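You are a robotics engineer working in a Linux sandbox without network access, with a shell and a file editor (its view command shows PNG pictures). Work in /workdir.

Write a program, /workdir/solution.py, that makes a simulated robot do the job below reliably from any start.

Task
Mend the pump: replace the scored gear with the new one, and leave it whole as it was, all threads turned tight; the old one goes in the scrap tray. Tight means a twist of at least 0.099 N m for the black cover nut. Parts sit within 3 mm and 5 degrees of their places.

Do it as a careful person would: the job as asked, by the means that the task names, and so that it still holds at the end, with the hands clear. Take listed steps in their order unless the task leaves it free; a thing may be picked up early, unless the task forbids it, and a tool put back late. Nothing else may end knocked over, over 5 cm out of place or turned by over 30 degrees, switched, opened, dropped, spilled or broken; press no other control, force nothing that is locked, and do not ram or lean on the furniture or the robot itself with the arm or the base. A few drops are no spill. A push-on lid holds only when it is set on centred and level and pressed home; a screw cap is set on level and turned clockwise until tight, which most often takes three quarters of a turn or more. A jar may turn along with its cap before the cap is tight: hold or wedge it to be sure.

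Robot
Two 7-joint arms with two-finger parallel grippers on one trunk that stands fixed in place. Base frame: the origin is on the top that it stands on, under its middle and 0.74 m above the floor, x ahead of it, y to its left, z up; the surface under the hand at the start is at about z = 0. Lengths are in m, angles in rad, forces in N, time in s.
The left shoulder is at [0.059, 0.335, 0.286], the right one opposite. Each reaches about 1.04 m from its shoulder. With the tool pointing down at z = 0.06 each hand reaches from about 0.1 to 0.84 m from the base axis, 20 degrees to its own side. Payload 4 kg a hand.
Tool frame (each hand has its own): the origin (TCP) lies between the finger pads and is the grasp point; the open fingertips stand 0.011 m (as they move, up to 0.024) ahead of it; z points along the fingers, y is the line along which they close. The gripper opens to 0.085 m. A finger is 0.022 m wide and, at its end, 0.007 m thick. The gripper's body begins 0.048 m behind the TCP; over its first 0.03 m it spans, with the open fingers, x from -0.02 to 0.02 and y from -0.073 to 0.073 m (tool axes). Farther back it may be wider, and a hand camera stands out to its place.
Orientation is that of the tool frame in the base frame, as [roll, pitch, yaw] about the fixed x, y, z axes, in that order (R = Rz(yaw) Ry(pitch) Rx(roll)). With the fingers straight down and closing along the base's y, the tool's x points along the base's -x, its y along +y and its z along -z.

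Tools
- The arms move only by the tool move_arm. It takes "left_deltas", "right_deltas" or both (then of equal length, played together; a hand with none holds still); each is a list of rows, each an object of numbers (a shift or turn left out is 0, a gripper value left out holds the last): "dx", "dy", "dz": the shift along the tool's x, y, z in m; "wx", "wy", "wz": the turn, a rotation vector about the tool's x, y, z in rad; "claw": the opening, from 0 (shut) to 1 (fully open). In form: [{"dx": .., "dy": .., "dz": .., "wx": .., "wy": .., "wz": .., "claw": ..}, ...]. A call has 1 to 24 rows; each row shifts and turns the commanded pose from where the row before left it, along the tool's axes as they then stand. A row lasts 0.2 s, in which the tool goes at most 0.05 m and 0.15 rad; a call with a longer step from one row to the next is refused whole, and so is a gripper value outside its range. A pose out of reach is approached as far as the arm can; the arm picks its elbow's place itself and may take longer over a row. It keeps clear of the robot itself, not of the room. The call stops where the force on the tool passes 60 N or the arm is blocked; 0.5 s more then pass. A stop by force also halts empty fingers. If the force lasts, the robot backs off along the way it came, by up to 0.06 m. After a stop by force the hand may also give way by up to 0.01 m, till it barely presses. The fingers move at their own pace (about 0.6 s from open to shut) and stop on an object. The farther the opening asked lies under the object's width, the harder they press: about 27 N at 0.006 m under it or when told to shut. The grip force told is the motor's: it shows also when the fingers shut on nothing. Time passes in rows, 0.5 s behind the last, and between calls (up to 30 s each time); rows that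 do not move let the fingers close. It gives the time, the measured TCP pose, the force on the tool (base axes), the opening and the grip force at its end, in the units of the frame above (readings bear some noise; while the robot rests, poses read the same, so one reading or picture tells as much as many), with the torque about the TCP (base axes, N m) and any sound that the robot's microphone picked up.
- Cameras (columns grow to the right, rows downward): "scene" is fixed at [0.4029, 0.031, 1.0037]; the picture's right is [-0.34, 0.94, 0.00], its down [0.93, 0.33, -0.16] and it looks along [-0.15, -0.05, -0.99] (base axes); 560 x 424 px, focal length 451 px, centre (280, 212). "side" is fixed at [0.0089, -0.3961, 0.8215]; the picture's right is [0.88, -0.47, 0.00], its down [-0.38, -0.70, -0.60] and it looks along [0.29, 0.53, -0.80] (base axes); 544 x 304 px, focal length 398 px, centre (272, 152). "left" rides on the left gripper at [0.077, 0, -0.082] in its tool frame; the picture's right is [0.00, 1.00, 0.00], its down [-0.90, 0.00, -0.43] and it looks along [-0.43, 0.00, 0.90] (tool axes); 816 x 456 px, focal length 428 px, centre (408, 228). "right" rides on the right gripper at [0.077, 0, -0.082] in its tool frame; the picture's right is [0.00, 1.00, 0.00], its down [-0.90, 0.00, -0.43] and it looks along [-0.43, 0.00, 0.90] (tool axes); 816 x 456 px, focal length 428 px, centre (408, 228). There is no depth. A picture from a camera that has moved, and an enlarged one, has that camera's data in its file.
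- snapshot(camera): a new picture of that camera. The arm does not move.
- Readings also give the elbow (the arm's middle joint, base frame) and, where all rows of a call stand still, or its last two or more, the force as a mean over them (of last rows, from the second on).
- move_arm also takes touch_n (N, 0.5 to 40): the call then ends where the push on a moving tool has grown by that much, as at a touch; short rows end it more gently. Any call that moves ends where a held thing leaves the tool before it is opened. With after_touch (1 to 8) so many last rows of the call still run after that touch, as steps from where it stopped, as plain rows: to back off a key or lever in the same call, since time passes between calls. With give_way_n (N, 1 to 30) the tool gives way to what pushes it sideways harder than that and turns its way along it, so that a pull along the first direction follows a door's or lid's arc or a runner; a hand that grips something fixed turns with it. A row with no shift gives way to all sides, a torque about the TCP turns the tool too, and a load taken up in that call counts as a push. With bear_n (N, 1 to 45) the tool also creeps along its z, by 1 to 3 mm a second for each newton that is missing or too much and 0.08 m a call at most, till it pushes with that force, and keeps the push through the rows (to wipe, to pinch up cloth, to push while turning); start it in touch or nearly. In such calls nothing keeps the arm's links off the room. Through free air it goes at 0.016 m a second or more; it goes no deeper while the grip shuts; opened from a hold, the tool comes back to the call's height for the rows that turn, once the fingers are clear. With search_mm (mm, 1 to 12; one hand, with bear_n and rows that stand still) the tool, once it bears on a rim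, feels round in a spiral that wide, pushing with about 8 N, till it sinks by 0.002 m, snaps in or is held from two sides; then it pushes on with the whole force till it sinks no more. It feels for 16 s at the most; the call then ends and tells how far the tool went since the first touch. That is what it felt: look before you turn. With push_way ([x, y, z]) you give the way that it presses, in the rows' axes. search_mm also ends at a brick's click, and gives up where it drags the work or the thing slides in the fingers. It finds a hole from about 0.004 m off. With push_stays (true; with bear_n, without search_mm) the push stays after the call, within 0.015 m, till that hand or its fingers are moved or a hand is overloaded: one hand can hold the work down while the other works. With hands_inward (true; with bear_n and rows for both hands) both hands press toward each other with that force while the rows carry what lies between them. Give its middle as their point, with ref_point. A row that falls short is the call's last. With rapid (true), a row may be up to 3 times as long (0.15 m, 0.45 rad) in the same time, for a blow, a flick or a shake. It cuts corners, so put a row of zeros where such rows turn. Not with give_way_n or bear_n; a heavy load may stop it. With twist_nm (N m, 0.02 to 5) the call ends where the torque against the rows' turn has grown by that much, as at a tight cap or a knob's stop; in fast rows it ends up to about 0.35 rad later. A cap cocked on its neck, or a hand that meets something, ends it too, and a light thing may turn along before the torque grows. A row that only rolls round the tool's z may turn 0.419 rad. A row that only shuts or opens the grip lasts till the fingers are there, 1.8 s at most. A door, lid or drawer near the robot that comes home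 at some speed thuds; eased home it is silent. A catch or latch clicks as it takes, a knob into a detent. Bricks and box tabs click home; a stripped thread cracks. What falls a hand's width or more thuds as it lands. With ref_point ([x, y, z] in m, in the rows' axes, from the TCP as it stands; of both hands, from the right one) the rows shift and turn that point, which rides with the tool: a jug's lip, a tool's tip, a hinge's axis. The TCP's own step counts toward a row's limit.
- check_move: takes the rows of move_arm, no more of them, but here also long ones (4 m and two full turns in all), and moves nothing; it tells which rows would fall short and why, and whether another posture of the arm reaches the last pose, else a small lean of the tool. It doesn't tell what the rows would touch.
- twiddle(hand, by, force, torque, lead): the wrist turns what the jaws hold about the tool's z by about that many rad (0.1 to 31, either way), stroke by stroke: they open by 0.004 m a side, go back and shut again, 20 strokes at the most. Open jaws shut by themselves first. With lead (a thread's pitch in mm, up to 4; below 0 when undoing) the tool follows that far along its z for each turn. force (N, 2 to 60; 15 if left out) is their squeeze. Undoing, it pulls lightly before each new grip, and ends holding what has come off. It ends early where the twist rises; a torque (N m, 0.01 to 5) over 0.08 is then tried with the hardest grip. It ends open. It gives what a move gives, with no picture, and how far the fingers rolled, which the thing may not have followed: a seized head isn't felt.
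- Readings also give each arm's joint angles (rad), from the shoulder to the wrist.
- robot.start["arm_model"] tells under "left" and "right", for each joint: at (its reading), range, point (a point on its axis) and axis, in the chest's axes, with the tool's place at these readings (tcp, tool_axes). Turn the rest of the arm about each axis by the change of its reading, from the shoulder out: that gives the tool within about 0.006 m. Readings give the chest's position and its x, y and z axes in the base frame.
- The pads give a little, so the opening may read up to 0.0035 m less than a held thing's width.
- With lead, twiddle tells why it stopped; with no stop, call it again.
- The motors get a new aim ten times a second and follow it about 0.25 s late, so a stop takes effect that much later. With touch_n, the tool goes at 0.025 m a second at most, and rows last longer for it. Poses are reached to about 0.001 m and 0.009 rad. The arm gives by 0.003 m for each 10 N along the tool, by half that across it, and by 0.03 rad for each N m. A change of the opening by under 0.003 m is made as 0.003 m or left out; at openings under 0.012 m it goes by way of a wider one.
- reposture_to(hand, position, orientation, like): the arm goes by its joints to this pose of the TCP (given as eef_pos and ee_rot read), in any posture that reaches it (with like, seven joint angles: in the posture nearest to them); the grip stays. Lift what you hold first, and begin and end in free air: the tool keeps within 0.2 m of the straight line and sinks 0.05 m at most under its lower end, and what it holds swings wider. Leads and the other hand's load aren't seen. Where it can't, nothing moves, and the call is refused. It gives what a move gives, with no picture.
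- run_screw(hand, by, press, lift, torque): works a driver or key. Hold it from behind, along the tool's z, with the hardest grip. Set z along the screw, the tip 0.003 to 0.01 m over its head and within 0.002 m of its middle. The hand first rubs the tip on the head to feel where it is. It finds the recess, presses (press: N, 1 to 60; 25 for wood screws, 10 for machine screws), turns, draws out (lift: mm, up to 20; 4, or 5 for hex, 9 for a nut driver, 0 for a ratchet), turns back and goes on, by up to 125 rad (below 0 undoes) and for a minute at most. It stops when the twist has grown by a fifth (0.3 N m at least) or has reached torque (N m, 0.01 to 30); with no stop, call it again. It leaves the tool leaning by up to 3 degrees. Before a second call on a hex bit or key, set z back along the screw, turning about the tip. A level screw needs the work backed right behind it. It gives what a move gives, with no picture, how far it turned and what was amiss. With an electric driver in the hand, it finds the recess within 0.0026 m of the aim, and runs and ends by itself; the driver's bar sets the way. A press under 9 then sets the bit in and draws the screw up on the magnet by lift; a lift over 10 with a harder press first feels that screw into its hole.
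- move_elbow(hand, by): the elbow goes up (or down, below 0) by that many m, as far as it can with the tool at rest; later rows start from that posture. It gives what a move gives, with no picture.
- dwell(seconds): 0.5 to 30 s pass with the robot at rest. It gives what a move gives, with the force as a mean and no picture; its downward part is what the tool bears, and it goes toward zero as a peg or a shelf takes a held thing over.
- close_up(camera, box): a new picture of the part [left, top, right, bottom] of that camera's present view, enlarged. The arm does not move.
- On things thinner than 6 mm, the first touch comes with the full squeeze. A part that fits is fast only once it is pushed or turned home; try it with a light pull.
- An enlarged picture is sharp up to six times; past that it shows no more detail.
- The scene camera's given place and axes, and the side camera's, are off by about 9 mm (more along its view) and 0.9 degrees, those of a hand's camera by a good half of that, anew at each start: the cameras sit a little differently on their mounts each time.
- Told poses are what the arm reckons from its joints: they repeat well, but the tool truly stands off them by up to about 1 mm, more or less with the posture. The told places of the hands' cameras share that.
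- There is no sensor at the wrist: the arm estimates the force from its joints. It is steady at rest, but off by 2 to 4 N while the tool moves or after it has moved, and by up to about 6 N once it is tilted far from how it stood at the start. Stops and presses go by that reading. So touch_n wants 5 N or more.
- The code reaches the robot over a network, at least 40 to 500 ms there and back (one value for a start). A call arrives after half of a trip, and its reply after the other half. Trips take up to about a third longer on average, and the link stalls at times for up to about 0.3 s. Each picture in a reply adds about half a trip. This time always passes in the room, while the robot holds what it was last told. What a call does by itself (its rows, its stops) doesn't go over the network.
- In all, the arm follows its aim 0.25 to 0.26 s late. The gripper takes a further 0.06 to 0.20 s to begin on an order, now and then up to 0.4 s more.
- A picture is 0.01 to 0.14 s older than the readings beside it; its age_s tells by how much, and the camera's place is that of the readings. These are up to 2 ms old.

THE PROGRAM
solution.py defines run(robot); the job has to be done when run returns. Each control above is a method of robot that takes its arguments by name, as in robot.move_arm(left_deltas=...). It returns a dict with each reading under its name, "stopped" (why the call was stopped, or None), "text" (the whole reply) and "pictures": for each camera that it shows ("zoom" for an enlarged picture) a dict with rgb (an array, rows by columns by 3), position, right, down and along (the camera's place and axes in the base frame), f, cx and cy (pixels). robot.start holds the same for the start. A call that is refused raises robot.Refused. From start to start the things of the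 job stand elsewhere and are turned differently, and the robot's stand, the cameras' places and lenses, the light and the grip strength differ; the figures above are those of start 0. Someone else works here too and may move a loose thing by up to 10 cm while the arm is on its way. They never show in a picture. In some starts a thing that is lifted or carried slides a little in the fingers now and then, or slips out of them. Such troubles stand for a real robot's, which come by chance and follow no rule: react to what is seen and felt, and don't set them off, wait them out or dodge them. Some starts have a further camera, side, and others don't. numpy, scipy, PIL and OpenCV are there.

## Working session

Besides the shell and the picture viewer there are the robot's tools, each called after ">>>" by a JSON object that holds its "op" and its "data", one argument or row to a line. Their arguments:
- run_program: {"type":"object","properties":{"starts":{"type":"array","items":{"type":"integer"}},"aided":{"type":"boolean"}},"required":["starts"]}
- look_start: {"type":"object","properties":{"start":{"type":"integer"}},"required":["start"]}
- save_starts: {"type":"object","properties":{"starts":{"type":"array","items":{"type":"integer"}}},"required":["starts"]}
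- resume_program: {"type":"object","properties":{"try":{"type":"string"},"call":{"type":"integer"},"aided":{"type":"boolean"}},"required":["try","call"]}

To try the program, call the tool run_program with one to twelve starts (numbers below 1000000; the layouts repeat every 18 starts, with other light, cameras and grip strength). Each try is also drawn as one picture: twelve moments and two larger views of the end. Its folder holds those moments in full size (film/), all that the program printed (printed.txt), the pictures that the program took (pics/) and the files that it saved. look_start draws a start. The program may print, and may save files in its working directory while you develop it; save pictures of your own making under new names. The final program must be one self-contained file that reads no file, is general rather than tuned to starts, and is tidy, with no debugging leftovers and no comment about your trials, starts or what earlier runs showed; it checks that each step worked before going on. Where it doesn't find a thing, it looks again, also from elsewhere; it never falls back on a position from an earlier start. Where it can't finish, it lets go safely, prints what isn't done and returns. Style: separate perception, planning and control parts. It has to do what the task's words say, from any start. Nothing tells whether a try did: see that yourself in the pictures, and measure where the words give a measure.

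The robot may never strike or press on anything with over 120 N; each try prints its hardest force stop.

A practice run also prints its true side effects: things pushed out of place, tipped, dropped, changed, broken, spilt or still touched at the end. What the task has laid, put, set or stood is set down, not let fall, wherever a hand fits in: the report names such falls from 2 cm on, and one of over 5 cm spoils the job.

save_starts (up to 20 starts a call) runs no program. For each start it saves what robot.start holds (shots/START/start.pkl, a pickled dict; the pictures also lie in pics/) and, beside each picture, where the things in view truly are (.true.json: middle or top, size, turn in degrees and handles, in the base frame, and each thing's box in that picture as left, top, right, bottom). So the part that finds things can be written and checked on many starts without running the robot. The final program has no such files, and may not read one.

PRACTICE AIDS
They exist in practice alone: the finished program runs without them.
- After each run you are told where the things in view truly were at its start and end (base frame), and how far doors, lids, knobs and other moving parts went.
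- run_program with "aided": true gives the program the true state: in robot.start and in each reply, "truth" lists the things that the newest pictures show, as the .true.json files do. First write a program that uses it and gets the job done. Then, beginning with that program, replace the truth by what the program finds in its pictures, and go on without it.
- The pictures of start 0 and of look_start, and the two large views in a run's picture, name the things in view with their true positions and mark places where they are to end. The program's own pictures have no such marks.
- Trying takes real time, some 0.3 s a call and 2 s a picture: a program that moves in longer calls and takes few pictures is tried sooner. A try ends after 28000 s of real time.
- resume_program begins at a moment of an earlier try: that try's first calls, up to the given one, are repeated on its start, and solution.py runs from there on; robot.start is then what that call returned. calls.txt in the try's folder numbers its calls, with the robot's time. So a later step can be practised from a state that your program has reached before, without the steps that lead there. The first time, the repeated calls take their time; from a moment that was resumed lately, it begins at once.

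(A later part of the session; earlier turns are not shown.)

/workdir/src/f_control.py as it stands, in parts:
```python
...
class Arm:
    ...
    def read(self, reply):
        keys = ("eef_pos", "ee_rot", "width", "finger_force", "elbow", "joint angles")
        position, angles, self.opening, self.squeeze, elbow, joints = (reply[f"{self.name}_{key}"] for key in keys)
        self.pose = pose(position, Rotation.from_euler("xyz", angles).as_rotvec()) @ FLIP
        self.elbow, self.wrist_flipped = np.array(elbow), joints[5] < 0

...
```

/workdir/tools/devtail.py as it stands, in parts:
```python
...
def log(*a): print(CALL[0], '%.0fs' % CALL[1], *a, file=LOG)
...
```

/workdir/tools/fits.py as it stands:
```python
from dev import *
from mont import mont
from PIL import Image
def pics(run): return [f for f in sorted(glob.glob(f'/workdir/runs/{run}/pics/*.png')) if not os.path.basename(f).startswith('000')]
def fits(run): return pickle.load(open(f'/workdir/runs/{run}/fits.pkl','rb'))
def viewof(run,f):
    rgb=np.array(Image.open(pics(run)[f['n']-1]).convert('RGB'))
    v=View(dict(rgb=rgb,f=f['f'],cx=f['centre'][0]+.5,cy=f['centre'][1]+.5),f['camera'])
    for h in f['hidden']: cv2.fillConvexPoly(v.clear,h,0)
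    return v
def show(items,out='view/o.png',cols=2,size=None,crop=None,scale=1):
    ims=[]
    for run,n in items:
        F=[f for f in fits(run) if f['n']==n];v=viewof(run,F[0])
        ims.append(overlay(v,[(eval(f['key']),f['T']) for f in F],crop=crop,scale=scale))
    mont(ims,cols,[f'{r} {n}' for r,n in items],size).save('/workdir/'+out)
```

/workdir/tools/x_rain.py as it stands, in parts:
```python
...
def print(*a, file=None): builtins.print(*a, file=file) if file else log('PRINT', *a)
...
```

>>> {"op": "run_program", "data": {
  "starts": [61,62,63,64,65,66,67,68],
  "aided": true
}}

```text
start 61: the program ran to its end; ended at 2405 s after 1257 calls; force stops 0; side effects: none; picture: runs/029_start61/film.png
truly, at the start (base frame, m): drive gear middle [0.223, -0.11, 0.075], turned -72.0 degrees; new gear middle [0.147, 0.12, 0.037], turned 152.0 degrees; gear cover middle [0.223, -0.085, 0.082], turned -90.0 degrees; black cover nut middle [0.223, -0.038, 0.082], turned -90.0 degrees; black cover nut middle [0.185, -0.132, 0.082], turned -90.0 degrees; black cover nut middle [0.261, -0.132, 0.082], turned -90.0 degrees; scrap tray top [0.245, -0.275, 0.004], turned -87.0 degrees; gear pump leaflet middle [0.528, -0.034, 0.133], turned -90.0 degrees; crane pump handle middle [0.751, -0.281, 0.374], turned to -0.0 degrees (shut 0.0, open 40.0); blue work t-shirt middle [0.194, -0.564, 0.039], its own corners (two of the hem, then the upper outer ends) [[0.075, -0.508, 0.002], [0.15, -0.541, 0.002], [0.175, -0.63, 0.001], [0.126, -0.436, 0.001]], the middle of its top edge [0.313, -0.586, 0.002], 14% lying open; scrap tray middle [0.245, -0.275, 0.015], turned -87.0 degrees; gear pump body middle [0.223, -0.089, 0.051], turned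 -90.0 degrees; oil pump board middle [0.223, -0.089, 0.011], turned -90.0 degrees
truly, at the end (base frame, m): drive gear middle [0.224, -0.111, 0.075], turned -72.0 degrees; new gear middle [0.147, 0.12, 0.037], turned 152.0 degrees; gear cover middle [0.224, -0.086, 0.082], turned -90.0 degrees; black cover nut middle [0.177, -0.07, 0.03], turned -90.0 degrees; black cover nut middle [0.356, -0.191, 0.006], turned 30.0 degrees; black cover nut middle [0.251, -0.167, 0.03], turned 91.0 degrees; scrap tray top [0.245, -0.275, 0.004], turned -87.0 degrees; crane pump handle middle [0.751, -0.281, 0.374], turned to -0.0 degrees (shut 0.0, open 40.0); folded work t-shirt middle [0.445, 0.363, 0.029], turned -89.0 degrees; folded work t-shirt middle [0.438, 0.361, 0.009], turned -91.0 degrees
truly, parts that move: crane pump handle turns from 0 (shut) to 40 (open) degrees: -0 at the start, -0 to -0 on the way, -0 at the end; crane release valve turns from 0 (shut) to 90 (open) degrees: 0 at the start, 0 to 0 on the way, 0 at the end
drops [False, True, True, False, True, True, True, True]

start 62: the program ran to its end; ended at 1600 s after 909 calls; force stops 0; side effects: none; picture: runs/029_start62/film.png
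truly, at the start (base frame, m): drive gear middle [0.294, 0.031, 0.075], turned -72.0 degrees; new gear middle [0.238, 0.276, 0.037], turned -78.0 degrees; gear cover middle [0.294, 0.056, 0.082], turned -90.0 degrees; black cover nut middle [0.294, 0.103, 0.082], turned -90.0 degrees; black cover nut middle [0.256, 0.009, 0.082], turned -90.0 degrees; black cover nut middle [0.332, 0.009, 0.082], turned -90.0 degrees; scrap tray top [0.305, -0.183, 0.004], turned -53.0 degrees; gear pump leaflet middle [0.599, 0.108, 0.133], turned -90.0 degrees; gear pump body middle [0.294, 0.052, 0.051], turned -90.0 degrees; gear board middle [0.296, 0.245, 0.007], turned -90.0 degrees; scrap tray middle [0.305, -0.183, 0.015], turned -53.0 degrees; oil pump board middle [0.294, 0.052, 0.011], turned -90.0 degrees; crane pump handle middle [0.822, -0.14, 0.374], turned to -0.0 degrees (shut 0.0, open 40.0); blue work t-shirt middle [0.265, -0.423, 0.039], its own corners (two of the hem, then the upper outer ends) [[0.145, -0.367, 0.002], [0.22, -0.399, 0.002], [0.245, -0.489, 0.001], [0.197, -0.295, 0.001]], the middle of its top edge [0.384, -0.445, 0.002], 14% lying open
truly, at the end (base frame, m): drive gear middle [0.294, 0.031, 0.075], turned -72.0 degrees; new gear middle [0.238, 0.276, 0.037], turned -78.0 degrees; gear cover middle [0.294, 0.056, 0.082], turned -90.0 degrees; black cover nut middle [0.212, -0.105, 0.006], turned 100.0 degrees; black cover nut middle [0.256, 0.009, 0.082], turned -90.0 degrees; black cover nut middle [0.332, 0.009, 0.082], turned -90.0 degrees; scrap tray top [0.305, -0.183, 0.004], turned -53.0 degrees; blue work t-shirt middle [0.265, -0.423, 0.039], its own corners (two of the hem, then the upper outer ends) [[0.145, -0.367, 0.002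], [0.22, -0.399, 0.002], [0.245, -0.489, 0.001], [0.197, -0.295, 0.001]], the middle of its top edge [0.384, -0.445, 0.002], 14% lying open; folded work t-shirt middle [0.516, 0.505, 0.029], turned -89.0 degrees
truly, parts that move: crane pump handle turns from 0 (shut) to 40 (open) degrees: -0 at the start, -0 to -0 on the way, -0 at the end
drops [True, True, True, True, True, True, True, False]

start 63: the program ran to its end; ended at 1637 s after 868 calls; force stops 0; side effects: none; picture: runs/029_start63/film.png
truly, at the start (base frame, m): drive gear middle [0.294, 0.031, 0.075], turned -72.0 degrees; new gear middle [0.201, 0.216, 0.037], turned -170.0 degrees; gear cover middle [0.294, 0.056, 0.082], turned -90.0 degrees; black cover nut middle [0.294, 0.103, 0.082], turned -90.0 degrees; black cover nut middle [0.256, 0.009, 0.082], turned -90.0 degrees; black cover nut middle [0.332, 0.009, 0.082], turned -90.0 degrees; scrap tray top [0.31, -0.158, 0.004], turned -83.0 degrees; gear pump body middle [0.294, 0.052, 0.051], turned -90.0 degrees; scrap tray middle [0.31, -0.158, 0.015], turned -83.0 degrees; gear board middle [0.29, 0.243, 0.007], turned -87.0 degrees; oil pump board middle [0.294, 0.052, 0.011], turned -90.0 degrees; gear pump leaflet middle [0.601, 0.11, 0.133], turned -89.0 degrees; crane pump handle middle [0.822, -0.14, 0.374], turned to -0.0 degrees (shut 0.0, open 40.0); blue work t-shirt middle [0.265, -0.423, 0.039], its own corners (two of the hem, then the upper outer ends) [[0.145, -0.367, 0.002], [0.22, -0.399, 0.002], [0.245, -0.489, 0.001], [0.197, -0.295, 0.001]], the middle of its top edge [0.384, -0.445, 0.002], 14% lying open
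truly, at the end (base frame, m): drive gear middle [0.294, 0.031, 0.075], turned -72.0 degrees; new gear middle [0.201, 0.216, 0.037], turned -170.0 degrees; gear cover middle [0.294, 0.056, 0.082], turned -90.0 degrees; black cover nut middle [0.419, -0.046, 0.006], turned -150.0 degrees; black cover nut middle [0.256, 0.009, 0.082], turned -90.0 degrees; black cover nut middle [0.332, 0.009, 0.082], turned -90.0 degrees; scrap tray top [0.31, -0.158, 0.004], turned -83.0 degrees; blue work t-shirt middle [0.265, -0.423, 0.039], its own corners (two of the hem, then the upper outer ends) [[0.145, -0.367, 0.002], [0.22, -0.399, 0.002], [0.245, -0.489, 0.001], [0.197, -0.295, 0.001]], the middle of its top edge [0.384, -0.445, 0.002], 14% lying open; folded work t-shirt middle [0.516, 0.505, 0.029], turned -89.0 degrees
truly, parts that move: crane pump handle turns from 0 (shut) to 40 (open) degrees: -0 at the start, -0 to -0 on the way, -0 at the end; crane release valve turns from 0 (shut) to 90 (open) degrees: 0 at the start, 0 to 0 on the way, 0 at the end
drops [True, True, True, True, True, True, True, True]

start 64: the program ran to its end; ended at 1328 s after 699 calls; force stops 0; side effects: none; picture: runs/029_start64/film.png
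truly, at the start (base frame, m): drive gear middle [0.294, -0.039, 0.075], turned -72.0 degrees; new gear middle [0.239, 0.145, 0.037], turned -49.0 degrees; gear cover middle [0.294, -0.015, 0.082], turned -90.0 degrees; black cover nut middle [0.294, 0.033, 0.082], turned -90.0 degrees; black cover nut middle [0.256, -0.061, 0.082], turned -90.0 degrees; black cover nut middle [0.332, -0.061, 0.082], turned -90.0 degrees; scrap tray top [0.315, -0.231, 0.004], turned -82.0 degrees; gear pump body middle [0.294, -0.018, 0.051], turned -90.0 degrees; gear pump leaflet middle [0.599, 0.037, 0.133], turned -90.0 degrees; gear board middle [0.29, 0.172, 0.007], turned -85.0 degrees; oil pump board middle [0.294, -0.018, 0.011], turned -90.0 degrees; scrap tray middle [0.315, -0.231, 0.015], turned -82.0 degrees; blue work t-shirt middle [0.264, -0.494, 0.039], its own corners (two of the hem, then the upper outer ends) [[0.145, -0.437, 0.002], [0.22, -0.47, 0.002], [0.245, -0.56, 0.001], [0.197, -0.366, 0.001]], the middle of its top edge [0.384, -0.516, 0.002], 14% lying open; crane pump handle middle [0.822, -0.211, 0.374], turned to -0.0 degrees (shut 0.0, open 40.0)
truly, at the end (base frame, m): drive gear middle [0.295, -0.039, 0.075], turned -72.0 degrees; new gear middle [0.239, 0.145, 0.037], turned -49.0 degrees; gear cover middle [0.295, -0.014, 0.082], turned -90.0 degrees; black cover nut middle [0.259, -0.197, 0.01], turned -131.0 degrees; black cover nut middle [0.418, -0.118, 0.006], turned -90.0 degrees; black cover nut middle [0.333, -0.061, 0.082], turned -90.0 degrees; scrap tray top [0.315, -0.231, 0.004], turned -82.0 degrees; folded work t-shirt middle [0.516, 0.434, 0.029], turned -89.0 degrees; folded work t-shirt middle [0.508, 0.432, 0.009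], turned -91.0 degrees; blue work t-shirt middle [0.264, -0.494, 0.039], its own corners (two of the hem, then the upper outer ends) [[0.145, -0.437, 0.002], [0.22, -0.47, 0.002], [0.245, -0.56, 0.001], [0.197, -0.366, 0.001]], the middle of its top edge [0.384, -0.516, 0.002], 14% lying open; crane pump handle middle [0.822, -0.211, 0.374], turned to -0.0 degrees (shut 0.0, open 40.0)
truly, parts that move: crane pump handle turns from 0 (shut) to 40 (open) degrees: -0 at the start, -0 to -0 on the way, -0 at the end
drops [True, True, True, True, True, True, False, True]

start 65: the program ran to its end; ended at 1992 s after 954 calls; force stops 0; side effects: none; picture: runs/029_start65/film.png
truly, at the start (base frame, m): drive gear middle [0.223, -0.11, 0.075], turned -72.0 degrees; new gear middle [0.153, 0.145, 0.037], turned 159.0 degrees; gear cover middle [0.223, -0.085, 0.082], turned -90.0 degrees; black cover nut middle [0.223, -0.038, 0.082], turned -90.0 degrees; black cover nut middle [0.185, -0.132, 0.082], turned -90.0 degrees; black cover nut middle [0.261, -0.132, 0.082], turned -90.0 degrees; scrap tray top [0.279, -0.312, 0.004], turned -56.0 degrees; gear pump leaflet middle [0.528, -0.034, 0.133], turned -90.0 degrees; blue work t-shirt middle [0.194, -0.564, 0.039], its own corners (two of the hem, then the upper outer ends) [[0.075, -0.508, 0.002], [0.15, -0.541, 0.002], [0.175, -0.63, 0.001], [0.126, -0.436, 0.001]], the middle of its top edge [0.313, -0.586, 0.002], 14% lying open; gear pump body middle [0.223, -0.089, 0.051], turned -90.0 degrees; scrap tray middle [0.279, -0.312, 0.015], turned -56.0 degrees; oil pump board middle [0.223, -0.089, 0.011], turned -90.0 degrees
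truly, at the end (base frame, m): drive gear middle [0.223, -0.111, 0.075], turned -72.0 degrees; new gear middle [0.153, 0.145, 0.037], turned 159.0 degrees; gear cover middle [0.223, -0.086, 0.082], turned -90.0 degrees; black cover nut middle [-0.001, -0.142, 0.006], turned -74.0 degrees; black cover nut middle [0.269, 0.017, 0.006], turned -61.0 degrees; black cover nut middle [0.202, 0.015, 0.006], turned 45.0 degrees; scrap tray top [0.279, -0.312, 0.004], turned -56.0 degrees; folded work t-shirt middle [0.445, 0.363, 0.029], turned -89.0 degrees; folded work t-shirt middle [0.438, 0.361, 0.009], turned -91.0 degrees
drops [False, True, False, True, False]

start 66: the program ran to its end; ended at 3028 s after 1349 calls; force stops 0; side effects: none; picture: runs/029_start66/film.png
truly, at the start (base frame, m): drive gear middle [0.294, 0.031, 0.075], turned -72.0 degrees; new gear middle [0.229, 0.235, 0.037], turned -164.0 degrees; gear cover middle [0.294, 0.056, 0.082], turned -90.0 degrees; black cover nut middle [0.294, 0.103, 0.082], turned -90.0 degrees; black cover nut middle [0.256, 0.009, 0.082], turned -90.0 degrees; black cover nut middle [0.332, 0.009, 0.082], turned -90.0 degrees; scrap tray top [0.314, -0.147, 0.004], turned -79.0 degrees; scrap tray middle [0.314, -0.147, 0.015], turned -79.0 degrees; gear pump body middle [0.294, 0.052, 0.051], turned -90.0 degrees; gear pump leaflet middle [0.599, 0.108, 0.133], turned -90.0 degrees; oil pump board middle [0.294, 0.052, 0.011], turned -90.0 degrees; gear board middle [0.296, 0.245, 0.007], turned -90.0 degrees; crane pump handle middle [0.822, -0.14, 0.374], turned to -0.0 degrees (shut 0.0, open 40.0); blue work t-shirt middle [0.265, -0.423, 0.039], its own corners (two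 of the hem, then the upper outer ends) [[0.145, -0.367, 0.002], [0.22, -0.399, 0.002], [0.245, -0.489, 0.001], [0.197, -0.295, 0.001]], the middle of its top edge [0.384, -0.445, 0.002], 14% lying open
truly, at the end (base frame, m): drive gear middle [0.294, 0.03, 0.075], turned -72.0 degrees; new gear middle [0.229, 0.235, 0.037], turned -164.0 degrees; gear cover middle [0.294, 0.055, 0.082], turned -90.0 degrees; black cover nut middle [0.343, 0.157, 0.006], turned -26.0 degrees; black cover nut middle [0.314, 0.109, 0.029], turned 53.0 degrees; black cover nut middle [0.342, 0.038, 0.029], turned 19.0 degrees; scrap tray top [0.314, -0.147, 0.004], turned -79.0 degrees; blue work t-shirt middle [0.265, -0.423, 0.039], its own corners (two of the hem, then the upper outer ends) [[0.145, -0.367, 0.002], [0.22, -0.399, 0.002], [0.245, -0.489, 0.001], [0.197, -0.295, 0.001]], the middle of its top edge [0.384, -0.445, 0.002], 14% lying open; folded work t-shirt middle [0.516, 0.505, 0.029], turned -89.0 degrees
truly, parts that move: crane pump handle turns from 0 (shut) to 40 (open) degrees: -0 at the start, -0 to -0 on the way, -0 at the end; crane release valve turns from 0 (shut) to 90 (open) degrees: 0 at the start, 0 to 0 on the way, 0 at the end
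drops [True, True, True, False, False, False]

start 67: the program ran to its end; ended at 1887 s after 925 calls; force stops 0; side effects: none; picture: runs/029_start67/film.png
truly, at the start (base frame, m): drive gear middle [0.294, -0.039, 0.075], turned -72.0 degrees; new gear middle [0.228, 0.188, 0.037], turned -125.0 degrees; gear cover middle [0.294, -0.015, 0.082], turned -90.0 degrees; black cover nut middle [0.294, 0.033, 0.082], turned -90.0 degrees; black cover nut middle [0.256, -0.061, 0.082], turned -90.0 degrees; black cover nut middle [0.332, -0.061, 0.082], turned -90.0 degrees; scrap tray top [0.3, -0.221, 0.004], turned -102.0 degrees; gear pump leaflet middle [0.599, 0.037, 0.133], turned -90.0 degrees; gear pump body middle [0.294, -0.018, 0.051], turned -90.0 degrees; gear board middle [0.296, 0.175, 0.007], turned -90.0 degrees; scrap tray middle [0.3, -0.221, 0.015], turned -102.0 degrees; blue work t-shirt middle [0.264, -0.494, 0.039], its own corners (two of the hem, then the upper outer ends) [[0.145, -0.437, 0.002], [0.22, -0.47, 0.002], [0.245, -0.56, 0.001], [0.197, -0.366, 0.001]], the middle of its top edge [0.384, -0.516, 0.002], 14% lying open; oil pump board middle [0.294, -0.018, 0.011], turned -90.0 degrees; crane pump handle middle [0.822, -0.211, 0.374], turned to -0.0 degrees (shut 0.0, open 40.0); folded work t-shirt middle [0.516, 0.434, 0.029], turned -89.0 degrees; folded work t-shirt middle [0.508, 0.432, 0.009], turned -91.0 degrees
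truly, at the end (base frame, m): drive gear middle [0.294, -0.04, 0.075], turned -72.0 degrees; new gear middle [0.227, 0.189, 0.037], turned -125.0 degrees; gear cover middle [0.294, -0.015, 0.082], turned -90.0 degrees; black cover nut middle [0.282, 0.085, 0.006], turned 140.0 degrees; black cover nut middle [0.458, -0.203, 0.007], turned -131.0 degrees; black cover nut middle [0.262, 0.088, 0.007], turned -17.0 degrees; scrap tray top [0.3, -0.221, 0.004], turned -102.0 degrees; folded work t-shirt middle [0.516, 0.434, 0.029], turned -89.0 degrees; blue work t-shirt middle [0.264, -0.494, 0.039], its own corners (two of the hem, then the upper outer ends) [[0.145, -0.437, 0.002], [0.22, -0.47, 0.002], [0.245, -0.56, 0.001], [0.197, -0.366, 0.001]], the middle of its top edge [0.384, -0.516, 0.002], 14% lying open; folded work t-shirt middle [0.508, 0.432, 0.009], turned -91.0 degrees
truly, parts that move: crane pump handle turns from 0 (shut) to 40 (open) degrees: -0 at the start, -0 to -0 on the way, -0 at the end
drops [True, False, False, False]

start 68: the program ran to its end; ended at 3000 s after 1532 calls; force stops 0; side effects: none; picture: runs/029_start68/film.png
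truly, at the start (base frame, m): drive gear middle [0.294, 0.031, 0.075], turned -72.0 degrees; new gear middle [0.227, 0.245, 0.037], turned -129.0 degrees; gear cover middle [0.294, 0.056, 0.082], turned -90.0 degrees; black cover nut middle [0.294, 0.103, 0.082], turned -90.0 degrees; black cover nut middle [0.256, 0.009, 0.082], turned -90.0 degrees; black cover nut middle [0.332, 0.009, 0.082], turned -90.0 degrees; scrap tray top [0.344, -0.15, 0.004], turned -76.0 degrees; scrap tray middle [0.344, -0.15, 0.015], turned -76.0 degrees; gear pump body middle [0.294, 0.052, 0.051], turned -90.0 degrees; gear pump leaflet middle [0.599, 0.108, 0.133], turned -90.0 degrees; gear board middle [0.296, 0.245, 0.007], turned -90.0 degrees; oil pump board middle [0.294, 0.052, 0.011], turned -90.0 degrees; blue work t-shirt middle [0.265, -0.423, 0.039], its own corners (two of the hem, then the upper outer ends) [[0.145, -0.367, 0.002], [0.22, -0.399, 0.002], [0.245, -0.489, 0.001], [0.197, -0.295, 0.001]], the middle of its top edge [0.384, -0.445, 0.002], 14% lying open
truly, at the end (base frame, m): drive gear middle [0.294, 0.032, 0.075], turned -72.0 degrees; new gear middle [0.227, 0.245, 0.037], turned -129.0 degrees; gear cover middle [0.294, 0.056, 0.082], turned -90.0 degrees; black cover nut middle [0.311, 0.158, 0.006], turned -29.0 degrees; black cover nut middle [0.256, 0.01, 0.082], turned -90.0 degrees; black cover nut middle [0.332, 0.01, 0.082], turned -90.0 degrees; scrap tray top [0.344, -0.15, 0.004], turned -76.0 degrees; blue work t-shirt middle [0.265, -0.423, 0.039], its own corners (two of the hem, then the upper outer ends) [[0.145, -0.367, 0.002], [0.22, -0.399, 0.002], [0.245, -0.489, 0.001], [0.197, -0.295, 0.001]], the middle of its top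 edge [0.384, -0.445, 0.002], 14% lying open; folded work t-shirt middle [0.516, 0.505, 0.029], turned -89.0 degrees
truly, parts that move: crane release valve turns from 0 (shut) to 90 (open) degrees: 0 at the start, 0 to 0 on the way, 0 at the end
drops [True, True, True, True, True, True, True, False]
```

```bash
cd /workdir; cp -r src src_029; for s in 61 62 63 64 65 66 67 68; do echo "== $s"; python - <<E
import re
L=open('runs/029_start$s/log.txt').read().split('\n')
cur=None
for l in L:
    if ' DROP ' in l: cur=[l]; 
    elif cur is not None and ('SETBACK' in l or 'GRASP' in l): cur.append(l)
    elif ' RESULT ' in l:
        n=sum('SETBACK' in x for x in cur)
        print(cur[0][:60],'->',l.split()[0],l.split()[1],l.split()[-1],'setbacks',n,'pinch',sum('cramped' in x for x in cur)); cur=cur[:1]
E
done
```

```text
== 61
99 206s DROP first nut pump [206. -29.] -> 240 506s False setbacks 23 pinch 11
311 663s DROP second nut way [ 192. -117.] -> 371 769s True setbacks 2 pinch 2
380 781s DROP second nut pump [237. -77.] -> 579 1153s True setbacks 4 pinch 6
588 1165s DROP second nut pump [193. -67.] -> 854 1656s False setbacks 18 pinch 16
925 1811s DROP third nut way [ 197. -110.] -> 1029 2002s True setbacks 2 pinch 2
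1039 2020s DROP third nut leaflet [ 391. -138.] -> 1107 2144s True setbacks 3 pinch 2
1116 2158s DROP third nut way [259. -83.] -> 1211 2331s True setbacks 3 pinch 2
1220 2344s DROP third nut pump [ 248. -142.] -> 1256 2400s True setbacks 1 pinch 0
== 62
99 191s DROP first nut gear board [416. 249.] -> 360 696s True setbacks 6 pinch 4
369 707s DROP first nut pump [287.  89.] -> 459 850s True setbacks 3 pinch 2
469 864s DROP first nut leaflet [477. 134.] -> 526 951s True setbacks 2 pinch 2
535 962s DROP first nut way [429.  -1.] -> 565 1005s True setbacks 1 pinch 0
574 1016s DROP first nut pump [255.  58.] -> 662 1167s True setbacks 2 pinch 2
671 1178s DROP first nut pump [309.  26.] -> 759 1333s True setbacks 1 pinch 0
769 1346s DROP first nut board [204. -24.] -> 826 1431s True setbacks 2 pinch 2
835 1442s DROP first nut pump [295. 106.] -> 906 1592s False setbacks 12 pinch 0
== 63
98 204s DROP first nut pump [331. 112.] -> 216 449s True setbacks 2 pinch 2
226 465s DROP first nut leaflet [466. -45.] -> 275 544s True setbacks 2 pinch 0
284 556s DROP first nut pump [247.  61.] -> 372 724s True setbacks 1 pinch 0
381 736s DROP first nut way [370.  64.] -> 493 939s True setbacks 4 pinch 6
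502 953s DROP first nut way [379.  65.] -> 577 1094s True setbacks 2 pinch 2
587 1110s DROP first nut tray [ 291. -143.] -> 618 1161s True setbacks 1 pinch 0
627 1173s DROP first nut pump [311.  40.] -> 813 1546s True setbacks 2 pinch 2
823 1562s DROP first nut leaflet [464. -76.] -> 867 1632s True setbacks 1 pinch 0
== 64
98 207s DROP first nut way [ 313. -139.] -> 128 259s True setbacks 1 pinch 0
137 271s DROP first nut pump [312.  33.] -> 243 491s True setbacks 1 pinch 0
253 506s DROP first nut board [381. -75.] -> 285 561s True setbacks 1 pinch 0
294 573s DROP first nut pump [248. -15.] -> 352 683s True setbacks 1 pinch 0
361 696s DROP first nut way [416.  22.] -> 391 747s True setbacks 1 pinch 0
400 760s DROP first nut way [200. -80.] -> 455 858s True setbacks 2 pinch 0
465 876s DROP first nut tray [ 299. -211.] -> 571 1065s False setbacks 21 pinch 9
643 1230s DROP second nut pump [271.  20.] -> 698 1324s True setbacks 2 pinch 2
== 65
150 334s DROP first nut pump [ 192. -110.] -> 302 676s False setbacks 23 pinch 11
375 851s DROP second nut gear board [345.  58.] -> 433 964s True setbacks 2 pinch 2
443 979s DROP second nut gap [267.  15.] -> 606 1316s False setbacks 22 pinch 12
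677 1490s DROP third nut pump [246. -32.] -> 834 1787s True setbacks 5 pinch 3
844 1803s DROP third nut gap [202.  15.] -> 951 1981s False setbacks 23 pinch 11
== 66
99 219s DROP first nut leaflet [461.   5.] -> 130 272s True setbacks 1 pinch 0
140 287s DROP first nut gap [318. 157.] -> 365 779s True setbacks 10 pinch 6
374 793s DROP first nut pump [269. 107.] -> 449 944s True setbacks 2 pinch 2
459 959s DROP first nut gap [342. 157.] -> 956 2089s False setbacks 23 pinch 11
1027 2255s DROP second nut pump [304. 105.] -> 1154 2505s False setbacks 1 pinch 0
1225 2727s DROP third nut pump [342.  37.] -> 1346 2966s False setbacks 1 pinch 0
== 67
98 202s DROP first nut pump [286. -42.] -> 236 470s True setbacks 3 pinch 4
246 484s DROP first nut gap [298.  87.] -> 424 809s False setbacks 3 pinch 1
496 1017s DROP second nut gap [269.  87.] -> 709 1414s False setbacks 23 pinch 14
781 1573s DROP third nut gap [253.  86.] -> 923 1881s False setbacks 22 pinch 16
== 68
98 203s DROP first nut pump [275.  12.] -> 199 396s True setbacks 3 pinch 2
208 412s DROP first nut way [432. -85.] -> 241 468s True setbacks 1 pinch 0
250 482s DROP first nut way [356. 182.] -> 299 573s True setbacks 2 pinch 0
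308 586s DROP first nut pump [317.  93.] -> 719 1427s True setbacks 18 pinch 10
728 1438s DROP first nut pump [259.  -1.] -> 974 1889s True setbacks 7 pinch 0
984 1906s DROP first nut way [376. 168.] -> 1072 2071s True setbacks 2 pinch 2
1082 2086s DROP first nut gear board [414. 242.] -> 1137 2180s True setbacks 2 pinch 2
1147 2194s DROP first nut gap [328. 158.] -> 1529 2989s False setbacks 23 pinch 11
```

```bash
cd /workdir && show(){ echo "== $1 $2-$3"; awk -v a=$2 -v b=$3 '$1+0>=a && $1+0<=b' runs/029_start$1/log.txt | grep -E 'SETBACK|GRASP|Error|Trouble|RESULT|DROP' | cut -c1-170 | awk '{k=$0; sub(/^[0-9]+ [0-9]+s /,"",k); if(!(k in seen)){seen[k]=1; print}}' | head -${4:-12}; }; show 61 99 240; show 61 588 854 24; show 62 835 906; show 64 465 571; show 66 1027 1154; show 66 1225 1346; show 67 246 424
```

```text
== 61 99-240
99 206s DROP first nut pump [206. -29.]
100 208s SETBACK the first nut has left the fingers
112 233s SETBACK the first nut can't be got at
112 233s    GRASP first nut (285.5 -147.9 15.5) y49.6 t90.7  None 0.0s board (225.5 104.1 -0.0) y-0.1 t0.0
112 233s    GRASP first nut (285.5 -147.9 15.5) y49.6 t90.7 cramped None 1.3s board (225.5 104.1 -0.0) y-0.1 t0.0
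124 261s    GRASP first nut (296.4 -146.9 21.8) y-167.0 t89.4  None 0.0s board (225.4 103.9 -0.0) y0.0 t0.0
124 261s    GRASP first nut (296.4 -146.9 21.8) y-167.0 t89.4 cramped ('left', '(299.8 -145.1 46.4) y-165.0 t20.0') 0.4s board (225.4 103.9 -0.0) y0.0 t0.0
127 268s SETBACK the first nut is not where it was
139 292s    GRASP first nut (285.9 -148.3 15.7) y50.2 t90.7  None 0.0s board (225.6 104.0 -0.0) y-0.1 t0.0
139 292s    GRASP first nut (285.9 -148.3 15.7) y50.2 t90.7 cramped None 1.3s board (225.6 104.0 -0.0) y-0.1 t0.0
151 318s    GRASP first nut (285.1 -148.4 14.5) y49.6 t90.7  None 0.0s board (225.1 103.9 -0.0) y0.0 t0.0
151 318s    GRASP first nut (285.1 -148.4 14.5) y49.6 t90.7 cramped None 1.4s board (225.1 103.9 -0.0) y0.0 t0.0
== 61 588-854
588 1165s DROP second nut pump [193. -67.]
589 1166s SETBACK the second nut has left the fingers
621 1222s SETBACK the second nut can't be got at
621 1222s    GRASP second nut (160.1 -61.8 28.5) y17.4 t90.5  None 0.0s board (225.2 103.7 -0.0) y0.1 t0.0
621 1222s    GRASP second nut (160.1 -61.8 28.5) y17.4 t90.5 cramped ('left', '(157.9 -59.0 48.3) y150.0 t0.0') 0.5s board (225.2 103.7 -0.0) y0.1 t0.0
624 1227s    GRASP second nut (160.7 -62.0 28.5) y17.2 t90.5 cramped ('left', '(158.5 -59.2 48.3) y150.0 t0.0') 0.4s board (225.2 103.7 -0.0) y0.1 t0.0
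626 1229s SETBACK the second nut is not where it was
660 1286s    GRASP second nut (160.4 -61.8 28.5) y17.3 t90.3  None 0.0s board (225.7 104.0 -0.0) y-0.1 t0.0
660 1286s    GRASP second nut (160.4 -61.8 28.5) y17.3 t90.3 cramped ('left', '(159.5 -57.3 48.3) y-45.0 t0.0') 0.5s board (225.7 104.0 -0.0) y-0.1 t0.0
663 1294s    GRASP second nut (160.2 -61.2 28.5) y17.2 t90.3 cramped ('left', '(159.3 -56.7 48.3) y-45.0 t0.0') 0.4s board (225.7 104.0 -0.0) y-0.1 t0.0
698 1355s    GRASP second nut (160.3 -61.5 28.5) y17.3 t90.4  None 0.0s board (225.4 103.7 -0.0) y-0.1 t0.0
698 1355s    GRASP second nut (160.3 -61.5 28.5) y17.3 t90.4 cramped ('left', '(156.2 -53.8 49.2) y-45.0 t20.0') 0.7s board (225.4 103.7 -0.0) y-0.1 t0.0
701 1363s    GRASP second nut (160.4 -61.7 28.5) y17.4 t90.4 cramped ('left', '(156.3 -53.9 49.2) y-45.0 t20.0') 0.5s board (225.4 103.7 -0.0) y-0.1 t0.0
705 1368s SETBACK the jaws did not close on the second nut
707 1372s    GRASP second nut (160.1 -61.4 28.5) y17.6 t90.4 cramped ('left', '(156.0 -53.6 49.2) y135.0 t20.0') 0.8s board (225.4 103.7 -0.0) y-0.1 t0.0
743 1432s    GRASP second nut (168.1 -63.3 28.5) y13.1 t90.5  None 0.0s board (225.4 103.5 -0.0) y-0.0 t0.0
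743 1432s    GRASP second nut (168.1 -63.3 28.5) y13.1 t90.5 cramped ('left', '(163.8 -55.9 49.2) y-45.0 t20.0') 1.6s board (225.4 103.5 -0.0) y-0.0 t0.0
746 1441s    GRASP second nut (168.2 -63.1 28.5) y13.0 t90.5 cramped ('left', '(163.9 -55.7 49.2) y-45.0 t20.0') 0.9s board (225.4 103.5 -0.0) y-0.0 t0.0
749 1448s SETBACK the fingers met something on their way to the second nut
757 1460s    GRASP second nut (168.0 -63.2 28.5) y13.1 t90.5 cramped ('left', '(163.8 -55.8 49.2) y135.0 t20.0') 1.9s board (225.5 103.3 -0.0) y0.1 t0.0
760 1468s    GRASP second nut (168.4 -64.0 28.5) y10.7 t90.5 cramped ('left', '(164.2 -56.8 49.2) y135.0 t20.0') 0.9s board (225.5 103.3 -0.0) y0.1 t0.0
795 1520s    GRASP second nut (168.0 -64.1 28.5) y13.2 t90.4  None 0.0s board (225.3 103.3 -0.0) y-0.1 t0.0
795 1520s    GRASP second nut (168.0 -64.1 28.5) y13.2 t90.4 cramped ('left', '(161.2 -54.1 47.9) y-45.0 t38.0') 1.3s board (225.3 103.3 -0.0) y-0.1 t0.0
798 1529s    GRASP second nut (168.2 -63.2 28.5) y13.3 t90.4 cramped None 1.0s board (225.3 103.3 -0.0) y-0.1 t0.0
== 62 835-906
835 1442s DROP first nut pump [295. 106.]
836 1444s SETBACK the first nut has left the fingers
870 1511s SETBACK the right hand did not get where it was sent
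875 1521s SETBACK the first nut is not where it was
906 1592s Error Traceback (most recent call last):
906 1592s RESULT first nut ['pump'] False
== 64 465-571
465 876s DROP first nut tray [ 299. -211.]
466 878s SETBACK the first nut has left the fingers
472 889s SETBACK the left hand did not get where it was sent
475 893s SETBACK the first nut is not where it was
485 909s SETBACK the first nut can't be got at
485 909s    GRASP first nut (259.9 -197.4 15.1) y19.9 t179.9  None 0.0s board (290.4 172.3 -0.0) y5.3 t0.0
485 909s    GRASP first nut (259.9 -197.4 15.1) y19.9 t179.9 cramped None 0.8s board (290.4 172.3 -0.0) y5.3 t0.0
496 929s    GRASP first nut (260.1 -195.5 15.1) y19.4 t179.9  None 0.0s board (290.4 172.0 -0.0) y5.3 t0.0
496 929s    GRASP first nut (260.1 -195.5 15.1) y19.4 t179.9 cramped None 0.8s board (290.4 172.0 -0.0) y5.3 t0.0
507 949s    GRASP first nut (260.2 -195.7 15.1) y19.9 t179.7  None 0.0s board (290.3 172.4 -0.0) y5.3 t0.0
507 949s    GRASP first nut (260.2 -195.7 15.1) y19.9 t179.7 cramped None 0.8s board (290.3 172.4 -0.0) y5.3 t0.0
518 969s    GRASP first nut (260.2 -196.0 15.1) y19.8 t179.8  None 0.0s board (290.2 172.0 -0.0) y5.3 t0.0
== 66 1027-1154
1027 2255s DROP second nut pump [304. 105.]
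1028 2257s SETBACK the second nut has left the fingers
1154 2505s Error Traceback (most recent call last):
1154 2505s RESULT second nut ['pump'] False
== 66 1225-1346
1225 2727s DROP third nut pump [342.  37.]
1226 2729s SETBACK the third nut has left the fingers
1346 2966s Error Traceback (most recent call last):
1346 2966s RESULT third nut ['pump'] False
== 67 246-424
246 484s DROP first nut gap [298.  87.]
247 485s SETBACK the first nut has left the fingers
297 592s SETBACK the first nut can't be got at
297 592s    GRASP first nut (229.5 45.4 -11.5) y-124.0 t90.2  None 0.0s board (295.3 174.7 -0.0) y-0.0 t0.0
297 592s    GRASP first nut (229.5 45.4 -11.5) y-124.0 t90.2 cramped None 1.3s board (295.3 174.7 -0.0) y-0.0 t0.0
424 809s Error Traceback (most recent call last):
424 809s RESULT first nut [np.str_('gap')] False
```

```bash
cd /workdir && cat src/c_models.py
```

```text
# ======================================================================================
# Perception: the parts' shapes (mm)
# ======================================================================================
# The pump's frame lies on the bench under its middle, with y toward the single stud.

STUDS = ((0, 51), (-38, -43), (38, -43))
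DRIVE, IDLER = (0, -21), (0, 11)
POCKET_FLOOR, BODY_TOP, COVER_TOP, THREAD_TOP, STUD_TOP, PUMP_TOP = 44.0, 68.0, 76.25, 83.85, 88.3, 106.0
BOARD_TOP, PLATE_TOP, TRAY_FLOOR, TRAY_RIM = 14.0, 20.7, 4.0, 30.0
TOOTH, FLAT, PITCH = 36 * DEG, 60 * DEG, 1.25


def in_pump(centre, height):
    return pose(np.array([*centre, height]) * MM)


def rounded_box(half_x, half_y, radius):
    return hull(*(ring(a * (half_x - radius), b * (half_y - radius), radius, 24) for a in (1, -1) for b in (1, -1)))


def housing_outline():
    return hull(*(ring(*stud, 11.05, 48) for stud in STUDS), ring(*DRIVE, 33.1, 24), ring(*IDLER, 33.1, 24))


def add_cover(shape, foot):
    shape.block(housing_outline(), foot, foot + COVER_TOP - BODY_TOP, ("top", "foot"))
    shape.block(hull(ring(*DRIVE, 13), ring(*IDLER, 13)), foot, foot + 24, ())
    shape.block(ring(*DRIVE, 9.2), foot + 24, foot + 25.5, ("top",))
    shape.block(ring(*IDLER, 10), foot + 24, foot + 27.2, ("top",))


def add_shaft(shape, centre, foot, top):
    shape.block(ring(*centre, 6.5), foot, top - 1.55)
    shape.block(ring(*centre, 5), top - 1.55, top, ("top",))


def add_board(shape, half_x, half_y, edges):
    shape.block(rounded_box(half_x, half_y, 6), 0, BOARD_TOP - 3, edges)
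    shape.block(rounded_box(half_x - 2, half_y - 2, 4), 0, BOARD_TOP, ())


@functools.cache
def board_shape():
    """The board that the new gear comes on."""
    shape = Shape(120, 4, face=BOARD_TOP - 3, period=math.pi)
    add_board(shape, 107.5, 77.5, ("top",))
    return shape


@functools.cache
def pump_shape(covered):
    """The pump, between the cleats of its board."""
    shape = Shape(100, 2, face=COVER_TOP if covered else BODY_TOP)
    add_board(shape, 77, 95, ())
    shape.block(rounded_box(62.1, 80.1, 6.4), BOARD_TOP, PLATE_TOP, ("top",))
    for corner in np.array([(1, 1), (-1, 1), (1, -1), (-1, -1)]):
        shape.block(ring(*corner * (50.1, 68.1), 7.15), 24, 24.8, ("top",))
        shape.block(ring(*corner * (50.1, 68.1), 5), 24.8, 29, ())
        shape.block(rounded_box(5, 12, 1) + corner * (68, 62), BOARD_TOP, PLATE_TOP, ())
        shape.block(rounded_box(12, 5, 1) + corner * (44, 86), BOARD_TOP, PLATE_TOP, ())
    shape.block(rounded_box(60, 11, 1) + (0, -5), 24, 60, ())
    shape.block(housing_outline(), 24, BODY_TOP, ("sides",) if covered else ("sides", "top"))
    if covered:
        add_cover(shape, BODY_TOP)
    else:
        for centre in (DRIVE, IDLER):
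            shape.hole(ring(*centre, 20.6), POCKET_FLOOR, BODY_TOP)
        shape.drop(lambda x, y, z: (np.abs(x) < 21) & (np.abs(y + 5) < 9))
    add_shaft(shape, DRIVE, BODY_TOP + (25.5 if covered else 0), PUMP_TOP)
    for stud in STUDS:
        shape.block(ring(*stud, 7 if covered else 4), BODY_TOP, THREAD_TOP, () if covered else ("sides",))
        shape.block(ring(*stud, 2.6), THREAD_TOP, STUD_TOP, ("top",))
    return shape


@functools.cache
def cover_shape():
    shape = Shape(70, 1.5, face=COVER_TOP - BODY_TOP)
    add_cover(shape, 0)
    for stud in STUDS:
        shape.hole(ring(*stud, 4.43), 0, COVER_TOP - BODY_TOP)
    shape.hole(ring(*DRIVE, 7.1), 0, 25.5)
    return shape


def teeth(flank):
    """A gear's outline from one flank's (radius, half width) points; a tooth points along x."""
    tooth = np.concatenate([np.array(flank) * (1, -1), flank[::-1]])
    return np.concatenate([tooth @ upright((0, 0, 0), k * TOOTH)[:2, :2].T for k in range(10)])


@functools.cache
def gear_shape(sunk=False, top=46.0):
    """A gear; of one that is sunk in the pump only the top and the shaft show."""
    shape = Shape(22, 0.9, face=24, period=TOOTH, tilts=(0.0, 90 * DEG, 120 * DEG))
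    flanks = () if sunk else ("foot", "sides")
    shape.block(teeth([(11.6, 2.6), (14.3, 2.5), (17, 1.8), (19.2, 0.8)]), 1.3, 22.5, flanks)
    shape.block(teeth([(11.6, 1.45), (15, 1.33), (18.2, 0.75)]), 0, 24, ("top", "foot"))
    add_shaft(shape, (0, 0), 24, top)
    return shape


@functools.cache
def nut_shape():
    """A flange nut; two of its corners lie on x."""
    shape = Shape(10, 0.5, face=11.05, period=FLAT, tilts=(0.0, 90 * DEG, math.pi))
    shape.block(ring(0, 0, 7.84), 0, 0.6, ("foot",))
    shape.block(ring(0, 0, 7.5, 6), 2, 10.23)
    shape.block(ring(0, 0, 6.8, 6), 10.23, 11.05, ("top",))
    shape.hole(ring(0, 0, 4.15), 0, 11.05, ("top", "foot"))
    return shape


@functools.cache
def tray_shape():
    shape = Shape(100, 4, face=TRAY_RIM, period=math.pi)
    shape.block(rounded_box(59.5, 79.5, 10), 0, TRAY_RIM, ("top",))
    shape.hole(rounded_box(54, 74, 8), TRAY_FLOOR, TRAY_RIM, ())
    return shape


@functools.cache
def pad_shape():
    """A finger pad: y runs along the finger and is 0 at its tip, z is 0 on the gripping face."""
    shape = Shape(40, 0.8, maskable=False)
    outline = hull(ring(6.07, -4.93, 4.93, 32), ring(-6.07, -4.93, 4.93, 32), np.array([[11, -37.62], [-11, -37.62]]))
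    shape.block(outline, -6.63, -1.58, ("foot", "sides"))
    shape.block(outline, -1.58, 0, ("foot", "top"))
    shape.drop(lambda x, y, z: (y < -37.61) & (np.abs(x) < 10.99))
    return shape


def fingertip(opening):
    """How far the fingertips stand ahead of the grasp point; their linkage swings on an arc."""
    return math.sqrt(0.05715 ** 2 - (opening / 2 - 0.0056) ** 2) - 0.03268


def pad_pose(opening, side):
    """Where the pad on one side (0 or 1) stands in the hand's frame."""
    first = pose((0, -opening / 2 - 0.12 * MM, -fingertip(opening)), -X * math.pi / 2)
    return upright((0, 0, 0), side * math.pi) @ first


def finger_boxes(opening):
    """The corners of boxes (hand's frame) that together enclose both fingers."""
    face, tip = opening / 2 / MM, -fingertip(opening) / MM
    boxes = (((-11, 11.3), (face - 0.1, face + 7.2), (tip + 1, tip + 38)),
             ((-8, 8), (face, face + 16), (tip + 6, tip + 38)),
             ((-14, 14), (face + 2, face + 40), (tip + 38, 60)))
    return [np.array([(x, side * y, z) for x in xs for y in ys for z in zs]) * MM
            for xs, ys, zs in boxes for side in (1, -1)]


@functools.cache
def hand_points(opening):
    """Points (hand's frame) all through the pads, and through the rest of the gripper, the camera and the wrist."""
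    boxes = [(box.min(0), box.max(0), 5 * MM) for box in finger_boxes(opening + 3 * MM)]
    for sides in (((-20, 20), (-73, 73), (48, 78)), ((-60, 45), (-45, 45), (78, 150)),
                  ((40, 100), (-18, 18), (72, 125)), ((-45, 85), (-48, 48), (135, 250))):
        boxes.append((*np.transpose(sides) * MM, 10 * MM))
    points = [(low + high) / 2 + grid((high - low) / 2, step) for low, high, step in boxes]
    return np.concatenate(points[:2]), np.concatenate(points[2:])


@dataclass(frozen=True)
class Grip:
    """How a part is held: where the fingertips go (own frame), its width there and the jaws' opening round it.

    The hand may stand at any of `yaws` to the part and at any of `leans`, the earlier the better. The shut
    jaws may be off the width by `slack`.
    """
    tips: tuple
    width: float
    opening: float
    yaws: tuple = (0.0, math.pi)
    leans: tuple = (0.0,)
    slack: float = 2.5 * MM
    round: bool = False
    pinch: bool = False

    def leaning(self, lean):
        """The pose of a hand that leans so far toward its camera, with its fingertips down to the origin's height."""
        hinge = (4.93 + 6.07 * (math.cos(lean) + abs(math.sin(lean)))) * MM
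        return pose(hinge * Z, lean * Y) @ pose((fingertip(self.width) - 11 * MM) * Z)


NUT_GRIP = Grip((0, 0, 2.6 * MM), 13 * MM, 20 * MM, tuple(np.arange(6) * FLAT))
COVER_GRIP = Grip((0, -5 * MM, 10.5 * MM), 26 * MM, 40 * MM, (90 * DEG, -90 * DEG))
GEAR_GRIP = Grip((0, 0, 27.5 * MM), 13 * MM, 22 * MM, tuple(np.arange(40) * 9 * DEG),
                 tuple(np.array([0, 15, -15, 30, -30]) * DEG), round=True)
MOST_LEAN = 40 * DEG

# A part that has fallen over is held across its body, with the hand leaning so that it can roll it upright.
ROLL_LEANS = tuple(np.array([25, -35, 12, -20, 0]) * DEG)
FALLEN_NUT_GRIP = Grip((0, 0, 5 * MM), 14.3 * MM, 22 * MM, leans=ROLL_LEANS)
FALLEN_GEAR_GRIP = Grip((0, 0, 12 * MM), 37.5 * MM, 50 * MM, leans=ROLL_LEANS)

# A part in a cramped place is pinched in any way that the fingers fit in, only to be laid on open ground.
PINCH_YAWS, PINCH_LEANS = tuple(np.arange(24) * 15 * DEG), tuple(np.array([0, -20, 20, -38, 38]) * DEG)
NUT_PINCH = Grip((0, 0, 5 * MM), 14 * MM, 23 * MM, PINCH_YAWS, PINCH_LEANS, 4.5 * MM, pinch=True)
GEAR_PINCH = Grip((0, 0, 14 * MM), 32 * MM, 59 * MM, PINCH_YAWS, PINCH_LEANS, 21 * MM, pinch=True)
```

```bash
cd /workdir && cat tools/sh.py tools/hov.py; awk '$1+0>=100 && $1+0<=124' runs/029_start61/log.txt | cut -c1-150 | grep -vE '^\S+ \S+ +[lr] move' | awk '!/loose/ || $0 ~ /sup 0\.[4-9]/' | head -30; ls runs/029_start61/pics | head -3; ls runs/029_start61/pics | wc -l
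```

```text
"""sh.py W H COLS run:n ... : best fit overlays, cropped"""
from fits import *
w,h,cols=map(int,sys.argv[1:4]);ims=[]
for a in sys.argv[4:]:
    run,n=a.split(':');n=int(n);f=max((f for f in fits(run) if f['n']==n),key=lambda f:f['s']);v=viewof(run,f);sh=eval(f['key'])
    px=v.project(carry(f['T'],sh.box()));sc=min(4,.8*min(w,h)/np.ptp(px,axis=0).max())
    v0=overlay(v,[(sh,f['T'])],scale=sc,crop=(w,h),gamma=.55);ims.append(v0)
mont(ims,cols,[a[-9:] for a in sys.argv[4:]]).save('/workdir/view/o.png')
"""hov.py RUN n1 n2 ..: n-th pictures taken by the program"""
from fits import *
run=sys.argv[1];P=pics(run)
mont([P[int(n)-1] for n in sys.argv[2:]],3,[os.path.basename(P[int(n)-1]) for n in sys.argv[2:]],(490,274)).save('/workdir/view/o.png')
100 208s SETBACK the first nut has left the fingers
100 208s PRINT Setback: the first nut has left the fingers.
104 213s    loose#35 nut() (261.3 -132.2 75.3) y-0.1 t0.0 sup 0.88 TRUE [ 262. -132.   82.] -90.0 0
105 213s    loose#36 nut() (185.0 -132.1 75.3) y60.0 t0.0 sup 0.83 TRUE [ 186. -132.   82.] -90.0 0
106 213s    loose#37 nut() (195.3 -9.5 94.5) y-46.7 t88.4 sup 0.59 TRUE [212. -37.  82.] -7.0 0
107 213s    loose#38 nut() (285.4 -147.5 16.2) y48.4 t90.3 sup 0.78 TRUE [ 262. -132.   82.] -90.0 0
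110 231s    fit#40 nut() (284.1 -153.4 6.6) y49.6 t90.7 sup 0.49 n 299 mv [-1.3 -6.  -9.6] 1.1 TRUE [ 262. -132.   82.] -90.0 0
112 233s SETBACK the first nut can't be got at
112 233s    GRASP first nut (285.5 -147.9 15.5) y49.6 t90.7  None 0.0s board (225.5 104.1 -0.0) y-0.1 t0.0
112 233s SETBACK the first nut can't be got at
112 233s    GRASP first nut (285.5 -147.9 15.5) y49.6 t90.7 cramped None 1.3s board (225.5 104.1 -0.0) y-0.1 t0.0
112 233s PRINT Setback: the first nut can't be got at.
116 240s    loose#43 nut() (261.4 -132.5 75.1) y60.2 t0.0 sup 0.86 TRUE [ 262. -132.   82.] -90.0 0
117 240s    loose#44 nut() (185.1 -132.4 75.5) y60.2 t0.0 sup 0.89 TRUE [ 186. -132.   82.] -90.0 0
118 240s    loose#45 nut() (284.6 -132.3 87.5) y-151.4 t88.1 sup 0.59 TRUE [ 262. -132.   82.] -90.0 0
119 240s    loose#46 nut() (296.6 -150.7 6.3) y-168.6 t90.0 sup 0.77 TRUE [ 262. -132.   82.] -90.0 0
122 259s    fit#48 nut() (294.7 -151.7 8.6) y-167.0 t89.4 sup 0.49 n 300 mv [-1.9 -1.   2.3] 1.6 TRUE [ 262. -132.   82.] -90.0 0
124 261s SETBACK the first nut can't be got at
124 261s    GRASP first nut (296.4 -146.9 21.8) y-167.0 t89.4  None 0.0s board (225.4 103.9 -0.0) y0.0 t0.0
124 261s    GRASP first nut (296.4 -146.9 21.8) y-167.0 t89.4 cramped ('left', '(299.8 -145.1 46.4) y-165.0 t20.0') 0.4s board (225.4 103.9 -0.0) y0.0
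000_left.json
000_left.png
000_right.json
1220
```

```bash
cd /workdir/tools && python sh.py 400 300 4 029_start61:38 029_start61:40 029_start61:46 029_start61:48 && awk '$1+0>=124 && $1+0<=128' ../runs/029_start61/log.txt | cut -c1-170 | tail -8
```

```text
124 261s    GRASP first nut (296.4 -146.9 21.8) y-167.0 t89.4  None 0.0s board (225.4 103.9 -0.0) y0.0 t0.0
124 261s    GRASP first nut (296.4 -146.9 21.8) y-167.0 t89.4 cramped ('left', '(299.8 -145.1 46.4) y-165.0 t20.0') 0.4s board (225.4 103.9 -0.0) y0.0 t0.0
125 264s   l move 1  (400.1 129.0 359.9) y-180.0 t25.5 err [ 0.1 -1.  -0.1] [3 0 0] w 23.2 ff 0 F [ 0  3 -1] q [0.  2.7]  
126 268s   l move 11  (300.4 -144.6 146.2) y-165.2 t19.9 err [0.6 0.5 0.2] [-1 -2 -3] w 23.2 ff 0 F [0 3 1] q [0.  2.1]  
127 268s    fit#50 nut() (297.1 -147.0 21.8) y-169.4 t89.4 sup 0.31 n 297 mv [ 0.7 -0.1 -0. ] -2.4 TRUE [ 262. -132.   82.] -90.0 0
127 268s SETBACK the first nut is not where it was
127 268s PRINT Setback: the first nut is not where it was.
128 270s   l move 1  (300.3 -144.7 146.1) y-165.2 t19.9 err [0.5 0.4 0.1] [ 1 -2 -3] w 85.1 ff 0 F [0 3 1] q [0.  2.1]  
```

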